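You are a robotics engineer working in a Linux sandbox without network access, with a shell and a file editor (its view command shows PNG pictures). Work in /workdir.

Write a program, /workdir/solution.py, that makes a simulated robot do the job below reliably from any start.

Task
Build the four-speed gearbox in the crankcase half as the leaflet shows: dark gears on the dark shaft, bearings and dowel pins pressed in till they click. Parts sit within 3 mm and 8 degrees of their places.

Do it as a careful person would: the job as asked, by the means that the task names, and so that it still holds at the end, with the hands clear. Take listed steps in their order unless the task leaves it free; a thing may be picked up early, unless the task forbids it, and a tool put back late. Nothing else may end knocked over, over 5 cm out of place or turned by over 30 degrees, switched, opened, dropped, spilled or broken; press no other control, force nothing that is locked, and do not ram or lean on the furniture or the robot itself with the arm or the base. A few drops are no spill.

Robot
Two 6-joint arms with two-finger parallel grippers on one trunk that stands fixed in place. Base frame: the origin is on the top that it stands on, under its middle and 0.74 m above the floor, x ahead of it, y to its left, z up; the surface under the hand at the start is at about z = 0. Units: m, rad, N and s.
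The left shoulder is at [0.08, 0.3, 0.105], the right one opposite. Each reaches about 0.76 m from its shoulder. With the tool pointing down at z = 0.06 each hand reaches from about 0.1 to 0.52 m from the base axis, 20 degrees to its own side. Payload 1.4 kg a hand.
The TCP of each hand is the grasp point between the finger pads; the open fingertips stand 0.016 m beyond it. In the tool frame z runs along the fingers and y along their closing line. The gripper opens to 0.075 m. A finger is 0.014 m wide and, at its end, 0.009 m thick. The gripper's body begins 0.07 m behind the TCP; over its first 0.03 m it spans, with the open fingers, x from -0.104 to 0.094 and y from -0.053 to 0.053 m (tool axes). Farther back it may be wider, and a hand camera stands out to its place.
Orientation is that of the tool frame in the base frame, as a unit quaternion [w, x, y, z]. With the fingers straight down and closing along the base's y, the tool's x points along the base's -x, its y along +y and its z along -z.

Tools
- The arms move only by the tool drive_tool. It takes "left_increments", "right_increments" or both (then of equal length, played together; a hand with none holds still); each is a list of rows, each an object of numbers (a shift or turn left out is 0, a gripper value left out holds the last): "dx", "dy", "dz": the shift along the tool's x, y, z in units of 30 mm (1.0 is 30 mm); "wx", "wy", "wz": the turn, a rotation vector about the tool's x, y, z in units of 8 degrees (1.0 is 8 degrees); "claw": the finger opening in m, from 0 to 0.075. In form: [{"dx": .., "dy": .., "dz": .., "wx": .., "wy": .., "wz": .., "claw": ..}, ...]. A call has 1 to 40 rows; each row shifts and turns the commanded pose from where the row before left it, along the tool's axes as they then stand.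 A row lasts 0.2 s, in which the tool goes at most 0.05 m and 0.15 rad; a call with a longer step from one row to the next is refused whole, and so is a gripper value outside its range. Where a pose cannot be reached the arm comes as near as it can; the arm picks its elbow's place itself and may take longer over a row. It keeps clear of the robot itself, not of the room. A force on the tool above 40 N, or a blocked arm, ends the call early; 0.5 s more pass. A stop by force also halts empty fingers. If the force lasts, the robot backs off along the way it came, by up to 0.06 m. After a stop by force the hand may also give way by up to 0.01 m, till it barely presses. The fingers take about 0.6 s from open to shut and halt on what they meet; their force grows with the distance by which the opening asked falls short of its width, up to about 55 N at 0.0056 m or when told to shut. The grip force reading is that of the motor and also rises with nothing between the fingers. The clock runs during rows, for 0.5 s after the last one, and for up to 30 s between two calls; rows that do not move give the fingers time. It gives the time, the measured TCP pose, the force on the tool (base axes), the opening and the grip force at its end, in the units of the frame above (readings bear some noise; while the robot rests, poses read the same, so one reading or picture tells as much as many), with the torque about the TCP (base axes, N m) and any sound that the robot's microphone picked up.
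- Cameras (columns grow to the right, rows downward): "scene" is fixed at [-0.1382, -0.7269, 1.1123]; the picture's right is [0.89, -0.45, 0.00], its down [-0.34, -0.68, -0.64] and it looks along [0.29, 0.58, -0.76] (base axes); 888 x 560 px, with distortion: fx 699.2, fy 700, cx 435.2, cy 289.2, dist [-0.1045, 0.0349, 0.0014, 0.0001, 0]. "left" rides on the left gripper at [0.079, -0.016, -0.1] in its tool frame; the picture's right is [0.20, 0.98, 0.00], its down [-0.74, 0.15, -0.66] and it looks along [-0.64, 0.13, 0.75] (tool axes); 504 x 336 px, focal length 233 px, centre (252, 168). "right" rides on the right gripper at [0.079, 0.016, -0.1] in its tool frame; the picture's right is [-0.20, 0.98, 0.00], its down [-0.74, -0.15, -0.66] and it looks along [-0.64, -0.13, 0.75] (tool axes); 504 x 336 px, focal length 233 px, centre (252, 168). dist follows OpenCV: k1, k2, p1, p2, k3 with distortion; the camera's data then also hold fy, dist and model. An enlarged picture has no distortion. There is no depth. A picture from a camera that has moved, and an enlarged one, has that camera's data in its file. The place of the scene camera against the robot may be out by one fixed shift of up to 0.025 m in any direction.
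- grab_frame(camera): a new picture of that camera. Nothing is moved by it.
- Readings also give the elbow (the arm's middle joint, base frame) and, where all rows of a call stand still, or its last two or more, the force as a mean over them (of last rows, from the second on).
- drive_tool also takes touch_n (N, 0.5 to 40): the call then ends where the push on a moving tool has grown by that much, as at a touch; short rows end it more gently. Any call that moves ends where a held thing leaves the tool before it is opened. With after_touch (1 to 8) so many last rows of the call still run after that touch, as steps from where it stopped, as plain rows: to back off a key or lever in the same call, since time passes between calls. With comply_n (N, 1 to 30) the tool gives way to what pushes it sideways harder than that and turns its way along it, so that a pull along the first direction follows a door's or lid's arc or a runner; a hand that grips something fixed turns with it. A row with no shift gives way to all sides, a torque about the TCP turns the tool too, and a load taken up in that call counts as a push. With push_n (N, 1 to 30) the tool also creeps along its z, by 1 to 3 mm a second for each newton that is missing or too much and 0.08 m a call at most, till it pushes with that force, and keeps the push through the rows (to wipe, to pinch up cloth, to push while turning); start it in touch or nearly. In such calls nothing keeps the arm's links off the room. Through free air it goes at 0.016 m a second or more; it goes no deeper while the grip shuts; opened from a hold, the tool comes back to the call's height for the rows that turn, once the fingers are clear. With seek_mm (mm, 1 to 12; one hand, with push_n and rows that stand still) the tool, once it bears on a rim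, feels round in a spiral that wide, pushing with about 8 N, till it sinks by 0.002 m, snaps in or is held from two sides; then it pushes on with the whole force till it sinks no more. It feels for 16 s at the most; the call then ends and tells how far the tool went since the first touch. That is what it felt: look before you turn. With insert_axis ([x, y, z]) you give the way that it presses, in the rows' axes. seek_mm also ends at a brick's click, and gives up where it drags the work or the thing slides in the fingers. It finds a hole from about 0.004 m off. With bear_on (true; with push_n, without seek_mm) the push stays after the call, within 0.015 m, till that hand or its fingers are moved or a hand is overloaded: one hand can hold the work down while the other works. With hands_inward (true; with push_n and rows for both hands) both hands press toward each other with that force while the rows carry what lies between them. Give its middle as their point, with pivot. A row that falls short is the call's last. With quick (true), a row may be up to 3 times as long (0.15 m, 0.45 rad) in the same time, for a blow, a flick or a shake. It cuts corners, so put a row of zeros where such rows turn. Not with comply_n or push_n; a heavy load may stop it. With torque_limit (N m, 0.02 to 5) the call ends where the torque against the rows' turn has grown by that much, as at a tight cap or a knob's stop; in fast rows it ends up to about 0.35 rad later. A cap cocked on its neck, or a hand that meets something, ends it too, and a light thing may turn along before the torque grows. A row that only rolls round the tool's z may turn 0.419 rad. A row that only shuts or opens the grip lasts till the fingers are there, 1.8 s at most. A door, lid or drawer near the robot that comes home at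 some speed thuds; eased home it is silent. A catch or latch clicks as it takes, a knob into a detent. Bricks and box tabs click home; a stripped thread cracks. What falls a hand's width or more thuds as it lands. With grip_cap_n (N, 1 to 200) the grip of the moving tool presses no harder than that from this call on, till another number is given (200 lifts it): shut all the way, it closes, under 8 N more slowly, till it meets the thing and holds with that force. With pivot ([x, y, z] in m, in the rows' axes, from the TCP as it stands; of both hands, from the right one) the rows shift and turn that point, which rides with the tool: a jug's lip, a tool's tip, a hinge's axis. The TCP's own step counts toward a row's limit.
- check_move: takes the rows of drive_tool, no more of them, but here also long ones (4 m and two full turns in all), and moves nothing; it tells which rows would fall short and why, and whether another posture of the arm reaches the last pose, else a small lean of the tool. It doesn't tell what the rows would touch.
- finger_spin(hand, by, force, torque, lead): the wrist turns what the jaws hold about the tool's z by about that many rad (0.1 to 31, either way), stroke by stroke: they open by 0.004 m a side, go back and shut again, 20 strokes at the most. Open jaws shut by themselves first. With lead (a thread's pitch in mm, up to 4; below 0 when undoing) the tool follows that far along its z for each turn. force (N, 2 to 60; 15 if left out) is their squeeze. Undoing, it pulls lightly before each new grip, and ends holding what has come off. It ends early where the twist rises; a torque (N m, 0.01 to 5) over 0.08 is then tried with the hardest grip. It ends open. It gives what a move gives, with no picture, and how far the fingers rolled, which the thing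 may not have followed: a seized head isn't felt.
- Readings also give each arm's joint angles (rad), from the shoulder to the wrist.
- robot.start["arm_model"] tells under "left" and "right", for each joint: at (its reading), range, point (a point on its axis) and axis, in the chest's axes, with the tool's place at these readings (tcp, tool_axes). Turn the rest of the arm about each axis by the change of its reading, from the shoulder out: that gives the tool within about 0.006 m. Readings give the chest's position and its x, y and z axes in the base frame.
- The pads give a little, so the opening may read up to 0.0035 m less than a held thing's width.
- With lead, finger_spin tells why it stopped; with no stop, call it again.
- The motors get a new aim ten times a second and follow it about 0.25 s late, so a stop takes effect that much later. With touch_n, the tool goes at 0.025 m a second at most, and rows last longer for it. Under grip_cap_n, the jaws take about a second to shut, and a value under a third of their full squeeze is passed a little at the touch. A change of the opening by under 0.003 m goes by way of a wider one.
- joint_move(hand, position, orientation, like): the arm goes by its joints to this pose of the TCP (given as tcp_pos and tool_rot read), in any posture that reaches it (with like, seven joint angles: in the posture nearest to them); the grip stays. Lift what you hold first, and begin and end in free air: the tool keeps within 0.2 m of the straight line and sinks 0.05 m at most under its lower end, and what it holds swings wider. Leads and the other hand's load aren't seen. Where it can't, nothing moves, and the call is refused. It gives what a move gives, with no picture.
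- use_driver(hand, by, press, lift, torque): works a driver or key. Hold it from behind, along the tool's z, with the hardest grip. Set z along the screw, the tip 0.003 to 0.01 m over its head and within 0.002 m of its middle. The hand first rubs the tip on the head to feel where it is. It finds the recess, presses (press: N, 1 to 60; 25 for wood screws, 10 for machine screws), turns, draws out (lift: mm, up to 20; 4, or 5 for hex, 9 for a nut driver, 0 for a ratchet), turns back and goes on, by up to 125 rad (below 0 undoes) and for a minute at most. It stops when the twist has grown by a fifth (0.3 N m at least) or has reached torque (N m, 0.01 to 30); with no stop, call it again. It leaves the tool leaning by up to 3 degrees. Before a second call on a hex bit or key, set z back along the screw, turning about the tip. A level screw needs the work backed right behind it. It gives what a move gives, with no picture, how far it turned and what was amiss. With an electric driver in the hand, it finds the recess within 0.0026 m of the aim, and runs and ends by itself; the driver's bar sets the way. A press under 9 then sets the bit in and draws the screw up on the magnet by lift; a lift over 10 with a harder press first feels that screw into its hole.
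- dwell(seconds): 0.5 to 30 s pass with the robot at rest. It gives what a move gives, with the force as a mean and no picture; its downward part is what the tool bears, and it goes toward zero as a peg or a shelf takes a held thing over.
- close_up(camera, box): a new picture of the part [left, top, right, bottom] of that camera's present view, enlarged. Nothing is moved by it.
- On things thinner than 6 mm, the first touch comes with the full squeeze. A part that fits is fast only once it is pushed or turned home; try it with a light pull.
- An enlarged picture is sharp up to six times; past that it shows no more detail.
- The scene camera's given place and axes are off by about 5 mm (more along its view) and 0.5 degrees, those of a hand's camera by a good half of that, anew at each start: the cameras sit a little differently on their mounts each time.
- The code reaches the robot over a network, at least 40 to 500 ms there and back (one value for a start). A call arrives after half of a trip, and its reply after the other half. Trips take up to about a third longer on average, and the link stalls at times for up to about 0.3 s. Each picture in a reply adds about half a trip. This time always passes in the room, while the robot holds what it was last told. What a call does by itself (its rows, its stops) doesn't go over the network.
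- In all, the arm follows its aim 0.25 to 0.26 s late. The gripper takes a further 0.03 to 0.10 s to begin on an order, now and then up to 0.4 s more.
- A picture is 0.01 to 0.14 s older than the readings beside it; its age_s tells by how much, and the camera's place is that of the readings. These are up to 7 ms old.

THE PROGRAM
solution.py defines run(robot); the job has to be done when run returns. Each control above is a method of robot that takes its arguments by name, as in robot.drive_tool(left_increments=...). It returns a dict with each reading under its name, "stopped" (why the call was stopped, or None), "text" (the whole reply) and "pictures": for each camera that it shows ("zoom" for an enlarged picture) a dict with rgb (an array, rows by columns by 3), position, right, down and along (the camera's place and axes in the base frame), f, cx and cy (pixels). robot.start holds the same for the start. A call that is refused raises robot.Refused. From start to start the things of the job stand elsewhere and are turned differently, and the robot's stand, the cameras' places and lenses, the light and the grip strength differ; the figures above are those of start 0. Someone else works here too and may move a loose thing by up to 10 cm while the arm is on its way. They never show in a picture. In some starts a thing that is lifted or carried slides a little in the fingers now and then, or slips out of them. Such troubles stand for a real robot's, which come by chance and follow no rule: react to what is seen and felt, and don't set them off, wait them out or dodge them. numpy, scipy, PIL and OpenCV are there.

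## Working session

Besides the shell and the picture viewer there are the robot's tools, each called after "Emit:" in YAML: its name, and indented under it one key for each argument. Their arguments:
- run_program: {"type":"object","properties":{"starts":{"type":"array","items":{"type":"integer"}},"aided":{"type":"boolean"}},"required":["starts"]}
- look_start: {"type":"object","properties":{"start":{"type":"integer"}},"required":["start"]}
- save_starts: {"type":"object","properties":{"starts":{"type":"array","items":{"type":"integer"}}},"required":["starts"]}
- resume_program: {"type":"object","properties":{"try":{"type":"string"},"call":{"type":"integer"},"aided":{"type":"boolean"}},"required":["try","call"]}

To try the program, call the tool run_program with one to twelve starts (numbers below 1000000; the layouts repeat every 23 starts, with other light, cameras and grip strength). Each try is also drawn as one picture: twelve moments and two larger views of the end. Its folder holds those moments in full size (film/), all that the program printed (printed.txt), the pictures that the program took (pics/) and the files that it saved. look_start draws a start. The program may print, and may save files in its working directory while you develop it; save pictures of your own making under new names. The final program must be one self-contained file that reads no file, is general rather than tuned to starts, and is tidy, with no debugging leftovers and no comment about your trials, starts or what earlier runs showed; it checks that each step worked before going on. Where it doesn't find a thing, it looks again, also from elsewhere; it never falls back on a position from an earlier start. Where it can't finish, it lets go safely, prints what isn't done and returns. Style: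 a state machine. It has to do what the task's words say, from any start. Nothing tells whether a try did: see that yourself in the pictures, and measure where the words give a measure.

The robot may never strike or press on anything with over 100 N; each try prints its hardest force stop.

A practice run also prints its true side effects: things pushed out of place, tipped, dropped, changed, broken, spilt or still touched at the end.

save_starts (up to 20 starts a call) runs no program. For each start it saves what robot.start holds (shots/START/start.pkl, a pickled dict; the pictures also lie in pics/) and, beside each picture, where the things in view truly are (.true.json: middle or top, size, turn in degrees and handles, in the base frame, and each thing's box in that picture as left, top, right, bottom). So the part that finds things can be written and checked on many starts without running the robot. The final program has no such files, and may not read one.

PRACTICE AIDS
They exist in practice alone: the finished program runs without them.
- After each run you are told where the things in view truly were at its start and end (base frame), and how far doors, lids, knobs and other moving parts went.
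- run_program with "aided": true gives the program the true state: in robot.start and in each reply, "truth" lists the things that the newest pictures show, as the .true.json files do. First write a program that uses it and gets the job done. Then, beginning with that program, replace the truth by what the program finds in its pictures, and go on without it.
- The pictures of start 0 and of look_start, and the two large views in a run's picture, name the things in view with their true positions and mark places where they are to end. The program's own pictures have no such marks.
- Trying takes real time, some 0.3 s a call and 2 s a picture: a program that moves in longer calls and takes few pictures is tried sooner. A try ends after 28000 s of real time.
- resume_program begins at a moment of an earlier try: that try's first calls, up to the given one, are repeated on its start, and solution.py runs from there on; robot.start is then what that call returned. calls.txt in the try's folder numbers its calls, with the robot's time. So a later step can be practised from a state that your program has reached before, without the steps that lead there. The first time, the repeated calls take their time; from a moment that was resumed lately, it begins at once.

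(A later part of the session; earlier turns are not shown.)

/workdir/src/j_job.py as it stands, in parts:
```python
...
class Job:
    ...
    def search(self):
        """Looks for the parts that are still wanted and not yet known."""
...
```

View /workdir/dev/a.png

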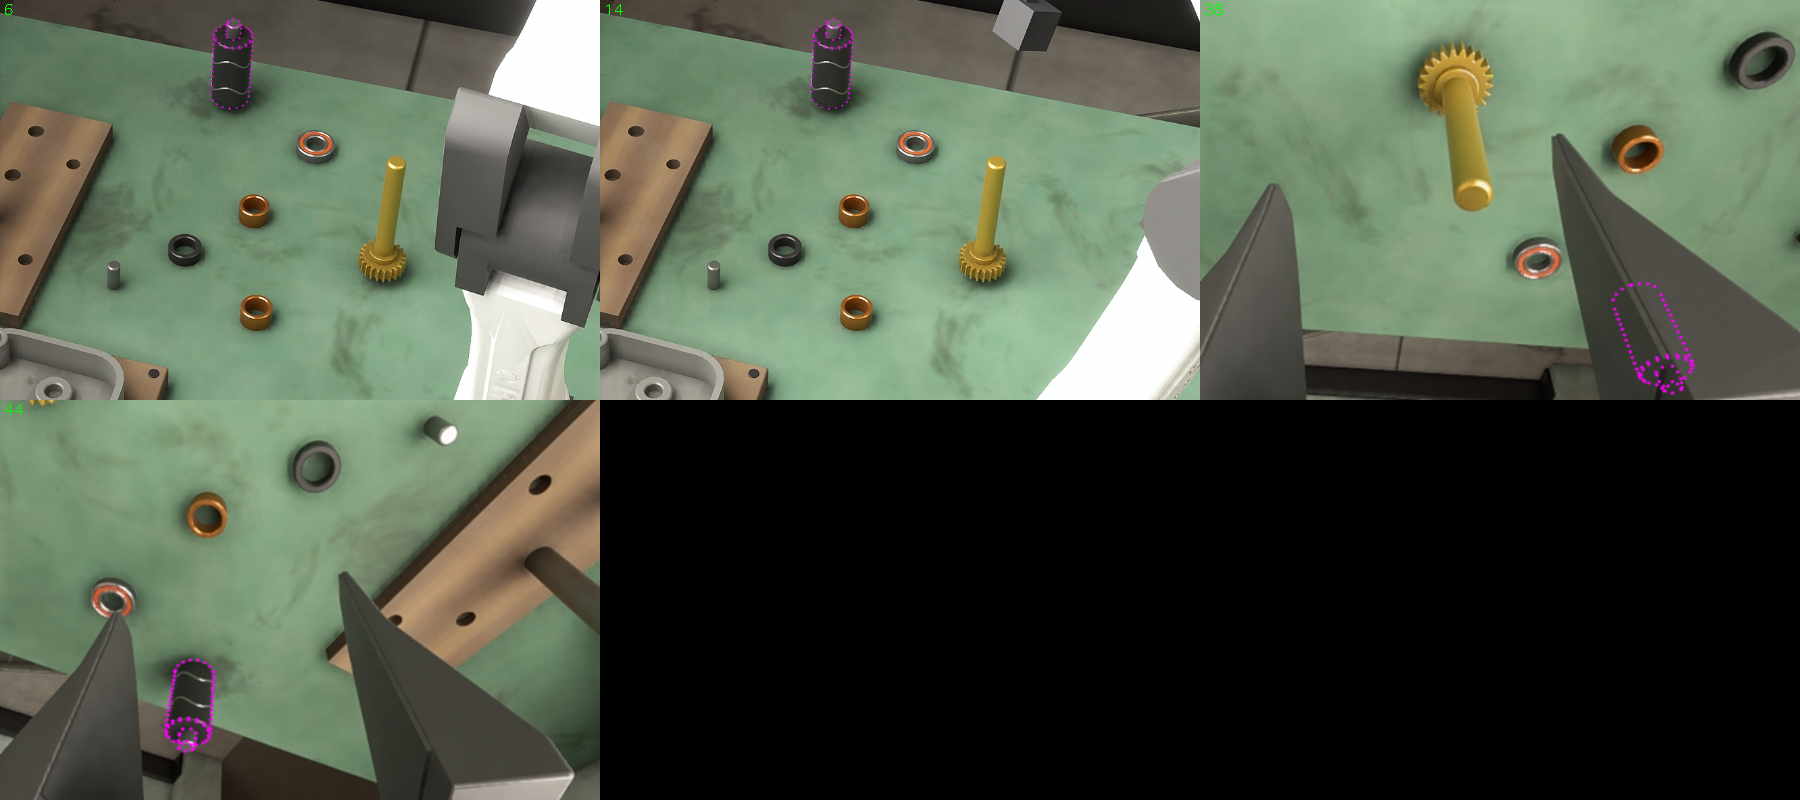

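```bash
cd /workdir && python3 - <<'E'
import re
for s in (0,1,2,3,4,6,7,10):
    L=open(f'runs/014_start{s}/log.txt').read().split('\n');cur=None;out=[];state=None
    for l in L:
        m=re.match(r'\s*(\d+)\s+([\d.]+) ([A-Z_]+) ?(.*)',l)
        if m:
            state=m.group(3)
            if state=='CHOOSE' and m.group(4): cur=m.group(4).split("'")[3]
        m=re.search(r'bear (\d+) \[.*?(\S+)\] .* True',l)
        if m: out.append(f'{cur}:{state}:{m.group(1)}/{m.group(2)}')
        elif "'snap'" in l and state not in('PRESS','INSERT'): out.append(f'{cur}:{state}!')
    print(s,out)
E
cd dev; python3 t9.py 014_start11 "(0.462,-0.533,0)" "main shaft" 48 a.png;  python3 t9.py 014_start11 "(0.465,-0.588,0)" "counter shaft" 48 b.png; python3 t9.py 014_start11 "(0.272,-0.69,0)" "dowel pin" 48 b.png;python3 t9.py 014_start11 "(0.188,-0.332,0)" "dowel pin" 48 b.png; cat mock.py | head -60
```

```text
0 ['main:PRESS:10/9.7', 'near pin:INSERT:10/10.6', 'far pin:PRESS:10/7.8']
1 ['main:PRESS:10/10.4', 'counter:PRESS:10/8.3', 'near pin:INSERT:10/8.6', 'far pin:PRESS:10/12.1']
2 ['main:PRESS:10/10.4', 'counter:PRESS:10/10.7', 'near pin:INSERT:10/11.1']
3 ['main:PRESS:10/9.6', 'counter:PRESS:10/8.6', 'near pin:INSERT:10/10.8']
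4 ['main:PRESS:10/9.7', 'near pin:ALIGN!', 'near pin:ENTER!', 'far pin:PRESS:10/12.5', 'far pin:STRAIGHTEN!', 'far pin:STRAIGHTEN!']
6 ['main:PRESS:10/10.2', 'near pin:INSERT:10/10.1', 'far pin:PRESS:10/9.4']
7 ['main:PRESS:10/9.7', 'counter:PRESS:10/9.1', 'near pin:INSERT:17/16.1']
10 ['main:PRESS:10/8.3', 'counter:PRESS:10/7.7', 'near pin:INSERT:10/6.2']
9 True q0.72 n222 tintscore [0.17] inside 1.0 ev 119 rgb [44.77 43.22 36.98] ab 0.01 -0.13 [ 0.46 -0.53  0.  ]
10 True q0.72 n222 tintscore [0.17] inside 1.0 ev 120 rgb [45.32 43.76 36.11] ab 0.02 -0.14 [ 0.46 -0.53  0.  ]
17 True q0.72 n222 tintscore [0.17] inside 1.0 ev 120 rgb [47.34 45.89 37.83] ab 0.01 -0.13 [ 0.46 -0.53  0.  ]
18 True q0.72 n222 tintscore [0.17] inside 1.0 ev 119 rgb [46.71 44.72 36.92] ab 0.03 -0.15 [ 0.46 -0.53  0.  ]
37 True q0.14 n227 tintscore [0.] inside 1.0 ev 0 rgb [47.21 51.06 44.49] ab -0.06 -0.11 [ 0.46 -0.54  0.01]
39 True q0.38 n119 tintscore [0.42] inside 1.0 ev 0 rgb [31.   27.69 24.  ] ab 0.07 -0.1 [ 0.46 -0.53  0.  ]
47 True q0.66 n218 tintscore [0.42] inside 1.0 ev 90 rgb [32.   30.31 26.68] ab 0.04 -0.1 [ 0.46 -0.54  0.01]
9 True q0.76 n185 tintscore [0.17] inside 1.0 ev 113 rgb [68.25 66.49 54.49] ab 0.05 -0.16 [ 0.46 -0.59  0.  ]
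17 True q0.75 n184 tintscore [0.17] inside 1.0 ev 109 rgb [70.97 68.75 55.74] ab 0.04 -0.16 [ 0.46 -0.59  0.  ]
35 True q0.75 n75 tintscore [0.42] inside 0.67 ev 0 rgb [67.   59.91 47.98] ab 0.06 -0.2 [ 0.47 -0.59  0.01]
37 True q0.83 n126 tintscore [0.8] inside 1.0 ev 95 rgb [64.67 64.09 52.15] ab -0.0 -0.15 [ 0.47 -0.59  0.01]
45 True q0.29 n180 tintscore [0.5] inside 1.0 ev 0 rgb [49.23 50.83 45.63] ab -0.02 -0.09 [ 0.46 -0.59  0.01]
47 True q0.75 n181 tintscore [0.92] inside 1.0 ev 109 rgb [61.78 61.22 51.36] ab 0.02 -0.14 [ 0.46 -0.59  0.01]
6 True q0.55 n120 tintscore [1.] inside 1.0 ev 11 rgb [159.19 164.   161.02] ab -0.03 -0.02 [ 0.27 -0.68 -0.  ]
14 True q0.54 n120 tintscore [1.] inside 1.0 ev 11 rgb [155.92 161.25 158.52] ab -0.03 -0.02 [ 0.27 -0.68 -0.  ]
29 True q0.75 n117 tintscore [1.] inside 1.0 ev 35 rgb [134.44 130.34 123.69] ab 0.03 -0.05 [ 0.27 -0.69  0.  ]
31 True q0.68 n110 tintscore [1.] inside 1.0 ev 25 rgb [94.42 94.01 86.62] ab 0.0 -0.07 [ 0.27 -0.69  0.  ]
35 True q0.66 n121 tintscore [1.] inside 1.0 ev 25 rgb [95.19 93.96 88.34] ab 0.01 -0.05 [ 0.27 -0.69  0.  ]
37 True q0.36 n114 tintscore [0.25] inside 1.0 ev 0 rgb [61.74 62.91 58.29] ab -0.01 -0.06 [ 0.25 -0.69 -0.  ]
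7 True q0.35 n118 tintscore [0.] inside 1.0 ev 0 rgb [59.3  60.58 59.32] ab -0.02 -0.02 [ 0.18 -0.35 -0.  ]
15 True q0.21 n119 tintscore [0.] inside 1.0 ev 0 rgb [224.71 232.54 236.57] ab -0.04 0.01 [ 0.19 -0.33  0.  ]
25 True q0.57 n85 tintscore [1.] inside 1.0 ev 10 rgb [247.69 247.54 246.49] ab 0.0 -0.0 [ 0.19 -0.34  0.  ]
27 True q0.66 n66 tintscore [0.99] inside 1.0 ev 14 rgb [174.96 175.13 171.13] ab -0.0 -0.02 [ 0.19 -0.33  0.  ]
39 True q0.59 n23 tintscore [0.75] inside 1.0 ev 0 rgb [133.11 133.11 130.33] ab 0.0 -0.02 [ 0.19 -0.34  0.  ]
"""Offline logic test: perfect arm, perfect vision."""
import os,sys,glob,json,pickle
i=int(sys.argv[1]);os.makedirs(f'/tmp/mock{i}',exist_ok=True);os.chdir(f'/tmp/mock{i}')
for _f in sorted(glob.glob('/workdir/src/*.py')): exec(compile(open(_f).read(),_f,'exec'))
start=pickle.load(open(f'/workdir/shots/{i}/start.pkl','rb'));cases=pickle.load(open('/workdir/dev/cases.pkl','rb'))
def _fit(v,shape,frame,*a,**k): return Fit(frame.copy(),.9,400,np.diag([1e8]*3+[1e5]*3))
locate=refine=_fit
def slide(v,s,f,*a,**k): return [(1,f)]
VERBOSE=0;STOP_AFTER=0;DROP={}
exec(compile(open('/workdir/dev/hooks.py').read(),'hooks','exec'))
def overlay(*a): pass
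things={}
for f in glob.glob(f'/workdir/shots/{i}/pics/*.true.json'):
    for t in json.load(open(f))['things']: things[t['name'],tuple(t['centre'])]=t
for f in glob.glob(f'/workdir/runs/005_start{i}/known.json'):
    for t in json.load(open(f)): things[t['name'],tuple(t['centre'])]=t
P=[Part(TRUE.get(t['name'],t['name']),pose([*t['centre'][:2],t['foot_top_z'][0]]),100,10 if 'main' in t['name'] else 50) for t in things.values() if TRUE.get(t['name'],t['name']) in KINDS]
rng=np.random.default_rng(i);C=pose([*cases[i][:2,3],0])
for n in KINDS:
    while sum(p.name==n for p in P)<sum(s.kind==n for s in leaflet_steps()):
        x=np.array([rng.uniform(.12,C[0,3]+.13),C[1,3]+rng.uniform(-.4,.4)])
        if min(np.linalg.norm(p.place[:2]-x) for p in P)>.06 and abs(x-C[:2,3]).max()>.14 and np.hypot(x[0]-.06,abs(x[1])-.3)>.13 and abs(x-[C[0,3]+.08,C[1,3]-.28]).max()>.13: P.append(Part(n,pose([*x,0]),100))
def fc(s): s.bench.case=C;return True
def fk(s): s.bench.card=C@pose([.162 if i==2 else .185,.05*(i==2),0]);return True
Lookout.find_case=fc;Lookout.find_card=fk;detect=lambda v,g,names,k,fallen=0:[p for p in P if p.name in names];rivals=lambda *a:[]
DB=np.array([5,19,15,14,11,10])*1e-3
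class Robot:
    class Refused(Exception): pass
    def __init__(s):
        s.start=start;s.t=0;s.T={};s.w={h:.075 for h in('left','right')};s.mount={};s.q={}
        for h in s.w:
            w,x,y,z=start[h+'_tool_rot'];s.T[h]=pose(start[h+'_tcp_pos'],Rotation.from_quat([x,y,z,w]).as_matrix());s.mount[h]=inverse(s.T[h])@View(start['pictures'][h]).pose
            s.q[h]=solve(1 if h=='left' else -1,s.T[h])
    def real(s,h): return links(1 if h=='left' else -1,s.q[h])[-1]
    def drive_tool(s,**k):
        for h in s.w:
            rows=k.get(h+'_increments',[]);assert len(rows)<=40
            for r in rows:
                t=np.array([r.get(a,0) for a in("dx","dy","dz","wx","wy","wz")])*np.repeat([.03,8*DEG],3)
                assert np.linalg.norm(t[:3])<=.05 and np.linalg.norm(t[3:])<=.15
                s.T[h]=nudged(s.T[h],t);s.t+=.2;q=solve(1 if h=='left' else -1,s.T[h])
                if joint_room(q)<-.03: L('  MOCK limit',q)
                s.q[h]=np.clip(s.q[h],q-DB,q+DB)
                if 'claw' in r:
                    j=_now['job'];s.w[h]=max(r['claw'],j.plan.part.kind.width if len(rows)==1 and j.plan else 0)
                    s.z=1
        s.t+=.5;rep=dict(**({'heard':'snap'} if len(rows)==4 or len(k.get('left_increments',[]))==4 else {}),time_s=s.t,stopped=None,text='',pictures={})
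        for h in s.w:
            T=s.real(h);x,y,z,w=Rotation.from_matrix(T[:3,:3]).as_quat()
            rep.update({h+'_tcp_pos':T[:3,3],h+'_tool_rot':[w,x,y,z],h+'_gripper_width':s.w[h],h+'_wrist_force':[0,0,0],h+'_wrist_torque':[0,0,0],h+'_grasp_force':0,h+'_joint angles':[0]*7})
        return rep
    def check_move(s,**k): return dict(text='every row')
    def joint_move(s,hand,position,orientation,like): s.T[hand]=s.real(hand);return s.drive_tool(left_increments=[{}])
    def grab_frame(s,camera,box=None):
        p=dict(start['pictures'][camera]);s.t+=.4
        if camera!='scene':
            T=s.real(camera)@s.mount[camera];p.update(position=T[:3,3],right=T[:3,0],down=T[:3,1],along=T[:3,2])
        return dict(pictures={camera:p,'zoom':p},stopped=None)
    close_up=grab_frame
run(Robot())
```

View /workdir/dev/a.png

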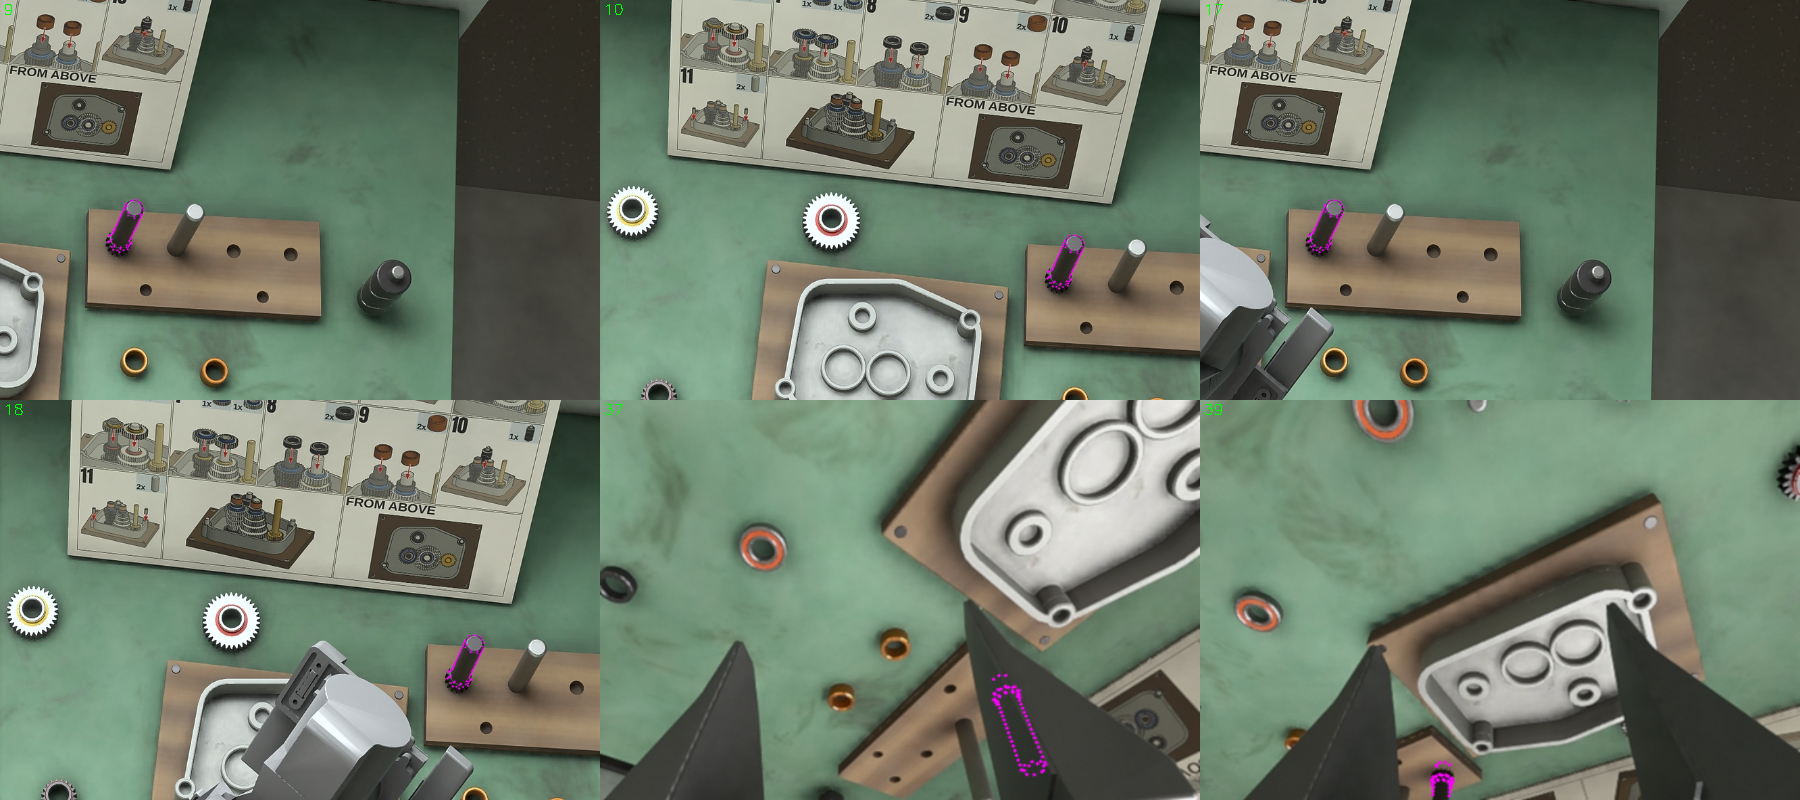

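```bash
cd /workdir && wc -l src/*.py && cat src/a_geometry.py src/b_shapes.py
```

```text
    99 src/a_geometry.py
   121 src/b_shapes.py
   229 src/c_vision.py
   223 src/d_parts.py
   348 src/e_arm.py
   181 src/f_planner.py
   163 src/g_choice.py
   190 src/h_search.py
   146 src/i_hand.py
   500 src/j_job.py
  2200 total
"""Builds the four-speed gearbox in the crankcase half, in the leaflet's order."""
from contextlib import suppress
from dataclasses import dataclass
from enum import Enum, auto

import cv2
import numpy as np
from scipy.spatial import ConvexHull
from scipy.spatial.transform import Rotation

MM = 0.001
DEG = np.pi / 180
AHEAD, LEFT, UP = np.eye(3)


# ---------------------------------------------------------------- poses

def rotation(vector):
    return cv2.Rodrigues(np.array(vector, float))[0]


def rotation_vector(matrix):
    return Rotation.from_matrix(matrix).as_rotvec()


def pose(position=(0, 0, 0), axes=np.eye(3)):
    result = np.eye(4)
    result[:3, :3], result[:3, 3] = axes, position
    return result


def about(axis, angles):
    """Frames turned about x, y or z (axis 0, 1 or 2), one for each angle."""
    frames = np.tile(np.eye(4), np.shape(angles) + (1, 1))
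    i, j = (axis + 1) % 3, (axis + 2) % 3
    frames[..., i, i] = frames[..., j, j] = np.cos(angles)
    frames[..., j, i], frames[..., i, j] = np.sin(angles), -np.sin(angles)
    return frames


def raised(frames, heights):
    """The frames moved straight up, by one height or by one each."""
    return frames + np.multiply.outer(heights, pose(UP) - np.eye(4))


def inverse(frames):
    return np.linalg.inv(frames)


def apply(frames, points):
    points = np.asarray(points, float)
    shift = frames[..., :3, 3] if points.ndim == 1 else frames[..., None, :3, 3]
    return points @ np.swapaxes(frames[..., :3, :3], -1, -2) + shift


def nudged(frame, twist):
    """The frame shifted and turned along its own axes."""
    return frame @ pose(twist[:3], rotation(twist[3:]))


def twist_between(start, end):
    step = inverse(start) @ end
    return np.r_[step[:3, 3], rotation_vector(step[:3, :3])]


def unit(vectors):
    return vectors / np.maximum(np.linalg.norm(vectors, axis=-1, keepdims=True), 1e-12)


def swing(start, end):
    """The shortest rotation that takes one direction into another."""
    axis = np.cross(start, end)
    return rotation(unit(axis) * np.arctan2(np.linalg.norm(axis), start @ end))


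def lean(frame):
    """The angle between a frame's z and the vertical."""
    return np.arccos(np.clip(frame[2, 2], -1, 1))


def upright(frame):
    """The frame with its z swung into the vertical."""
    return pose(frame[:3, 3], swing(frame[:3, 2], UP) @ frame[:3, :3])


def squared(frame, side):
    """The frame spun about its z till its y points as nearly as it can along a direction."""
    x, y = side @ frame[:3, :2]
    return frame @ about(2, np.arctan2(-x, y))


def heading(vector):
    return np.arctan2(vector[1], vector[0])


def between(start, end, shares):
    """Frames along the straight way from one frame to another."""
    twist = twist_between(start, end)
    return np.array([nudged(start, share * twist) for share in shares])
# ---------------------------------------------------------------- shapes (sizes in mm)

def circle(radius, height, spacing, centre=(0, 0)):
    """Points and tangents round a level circle."""
    count = max(16, int(2 * np.pi * radius / spacing))
    angles = (np.arange(count) + 0.5) * 2 * np.pi / count
    outward = np.stack([np.cos(angles), np.sin(angles), 0 * angles], 1)
    return outward * radius + [*centre, height], np.cross(UP, outward)


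def polyline(corners, spacing):
    """Points and tangents evenly spread along a chain of straight lines."""
    corners = np.asarray(corners, float)
    lengths = np.r_[0, np.cumsum(np.linalg.norm(np.diff(corners, axis=0), axis=1))]
    count = max(1, int(round(lengths[-1] / spacing)))
    stations = (np.arange(count) + 0.5) * lengths[-1] / count
    index = np.searchsorted(lengths, stations) - 1
    tangents = unit(corners[index + 1] - corners[index])
    return corners[index] + tangents * (stations - lengths[index])[:, None], tangents


def joined(curves):
    return np.vstack([points for points, _ in curves]), np.vstack([tangents for _, tangents in curves])


class Convex:
    """The convex hull of some points."""

    def __init__(self, corners):
        self.corners = np.asarray(corners, float) * MM
        self.planes = np.unique(ConvexHull(self.corners).equations.round(7), axis=0)

    def distance(self, points):
        return (points @ self.planes[:, :3].T + self.planes[:, 3]).max(-1)

    def hides(self, points, eye, margin):
        height = points @ self.planes[:, :3].T + self.planes[:, 3] - margin
        rate = (eye - points) @ self.planes[:, :3].T
        crossing = -height / np.where(np.abs(rate) < 1e-12, 1e-12, rate)
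        enter = np.where(rate < 0, crossing, 0).max(1)
        leave = np.where(rate >= 0, crossing, 1).min(1)
        return np.maximum(enter, 0) < np.minimum(leave, 1)


class Turned:
    """A body of revolution, from its profile (radius, height) taken from the top inside outward and down."""
    grain = 0.6 * MM

    def __init__(self, profile, teeth=0, face=0.0, spacing=2.0):
        self.profile = np.array(profile, float) * MM
        self.teeth, self.face, self.spacing = teeth, face * MM, spacing * MM
        self.radius, self.height = self.profile.max(0)
        self.middle = np.array([0, 0, self.height / 2])
        self.drums = [(r0, z1, z0) for (r0, z0), (r1, z1) in zip(self.profile, self.profile[1:])
                      if r0 == r1 and z0 > z1]
        steps = unit(np.diff(self.profile, axis=0))
        normals = np.stack([-steps[:, 1], steps[:, 0]], 1)
        self.rims = []
        for index, (radius, height) in enumerate(self.profile):
            if radius > 0 and not (teeth and radius == self.radius):
                self.rims.append((*circle(radius, height, self.spacing), normals[max(index - 1, 0):index + 1]))
        self.flanks = self.tooth_flanks() if teeth else None

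    def tooth_flanks(self):
        pitch, flanks = 2 * np.pi / self.teeth, []
        for tooth in range(self.teeth):
            for side in (-1, 1):
                ends = [(self.radius - 3.0 * MM, 0.34), (self.radius, 0.10)]
                flanks.append(polyline([(radius * np.cos((tooth + side * share) * pitch),
                                         radius * np.sin((tooth + side * share) * pitch), self.face)
                                        for radius, share in ends], self.spacing))
        return joined(flanks)

    def edges(self, eye):
        curves = []
        for points, tangents, normals in self.rims:
            sight = unit(eye - points)
            facing = (sight * np.cross(tangents, UP)).sum(1)[:, None] * normals[:, 0] + sight[:, 2:] * normals[:, 1]
            keep = facing.max(1) > 0.05
            curves.append((points[keep], tangents[keep]))
        for radius, low, high in self.drums:
            if high - low > 4 * MM and np.hypot(*eye[:2]) > radius and not (self.teeth and radius == self.radius):
                for side in (-1, 1):
                    angle = np.arctan2(eye[1], eye[0]) + side * np.arccos(radius / np.hypot(*eye[:2]))
                    foot = radius * np.array([np.cos(angle), np.sin(angle), 0])
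                    curves.append(polyline([foot + low * UP, foot + high * UP], 0.75 * self.spacing))
        if self.teeth:
            curves.append(self.flanks)
        points, tangents = joined(curves)
        keep = ~self.hides(points, eye, -0.15 * MM)
        return points[keep], tangents[keep]

    def hides(self, points, eye, margin):
        ray = eye - points
        a, b = (ray[:, :2] ** 2).sum(1) + 1e-15, (points[:, :2] * ray[:, :2]).sum(1)
        rise = np.where(np.abs(ray[:, 2]) < 1e-9, 1e-9, ray[:, 2])
        hidden = np.zeros(len(points), bool)
        for radius, low, high in self.drums:
            root = np.sqrt(np.maximum(b * b - a * ((points[:, :2] ** 2).sum(1) - (radius + margin) ** 2), 0))
            t0, t1 = (low - margin - points[:, 2]) / rise, (high + margin - points[:, 2]) / rise
            enter = np.maximum(np.maximum((-b - root) / a, np.minimum(t0, t1)), 0)
            hidden |= enter < np.minimum(np.minimum((-b + root) / a, np.maximum(t0, t1)), 1)
        return hidden


def ring(bore, radius, height, chamfer, marks=(), spacing=2.0):
    """A chamfered ring; marks are the radii of circles that show on its face."""
    top = [(r, height) for r in (bore + chamfer, *marks, radius - chamfer)]
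    return Turned([(bore, height - chamfer), *top, (radius, height - chamfer), (radius, chamfer)], spacing=spacing)


def rounded(corners, inset):
    """The outline of a polygon whose corners (x, y, radius) are rounded, moved inward by inset."""
    corners, outline = np.array(corners, float), []
    for before, (x, y, radius), after in zip(np.roll(corners, 1, 0), corners, np.roll(corners, -1, 0)):
        a, b = unit(before[:2] - (x, y)), unit(after[:2] - (x, y))
        half = np.arccos(a @ b) / 2
        centre = (x, y) + unit(a + b) * radius / np.sin(half)
        angles = np.arctan2(a[0], -a[1]) + np.linspace(0, np.pi - 2 * half, 7)
        outline += list(centre + (radius - inset) * np.stack([np.cos(angles), np.sin(angles)], 1))
    return np.array(outline)
```

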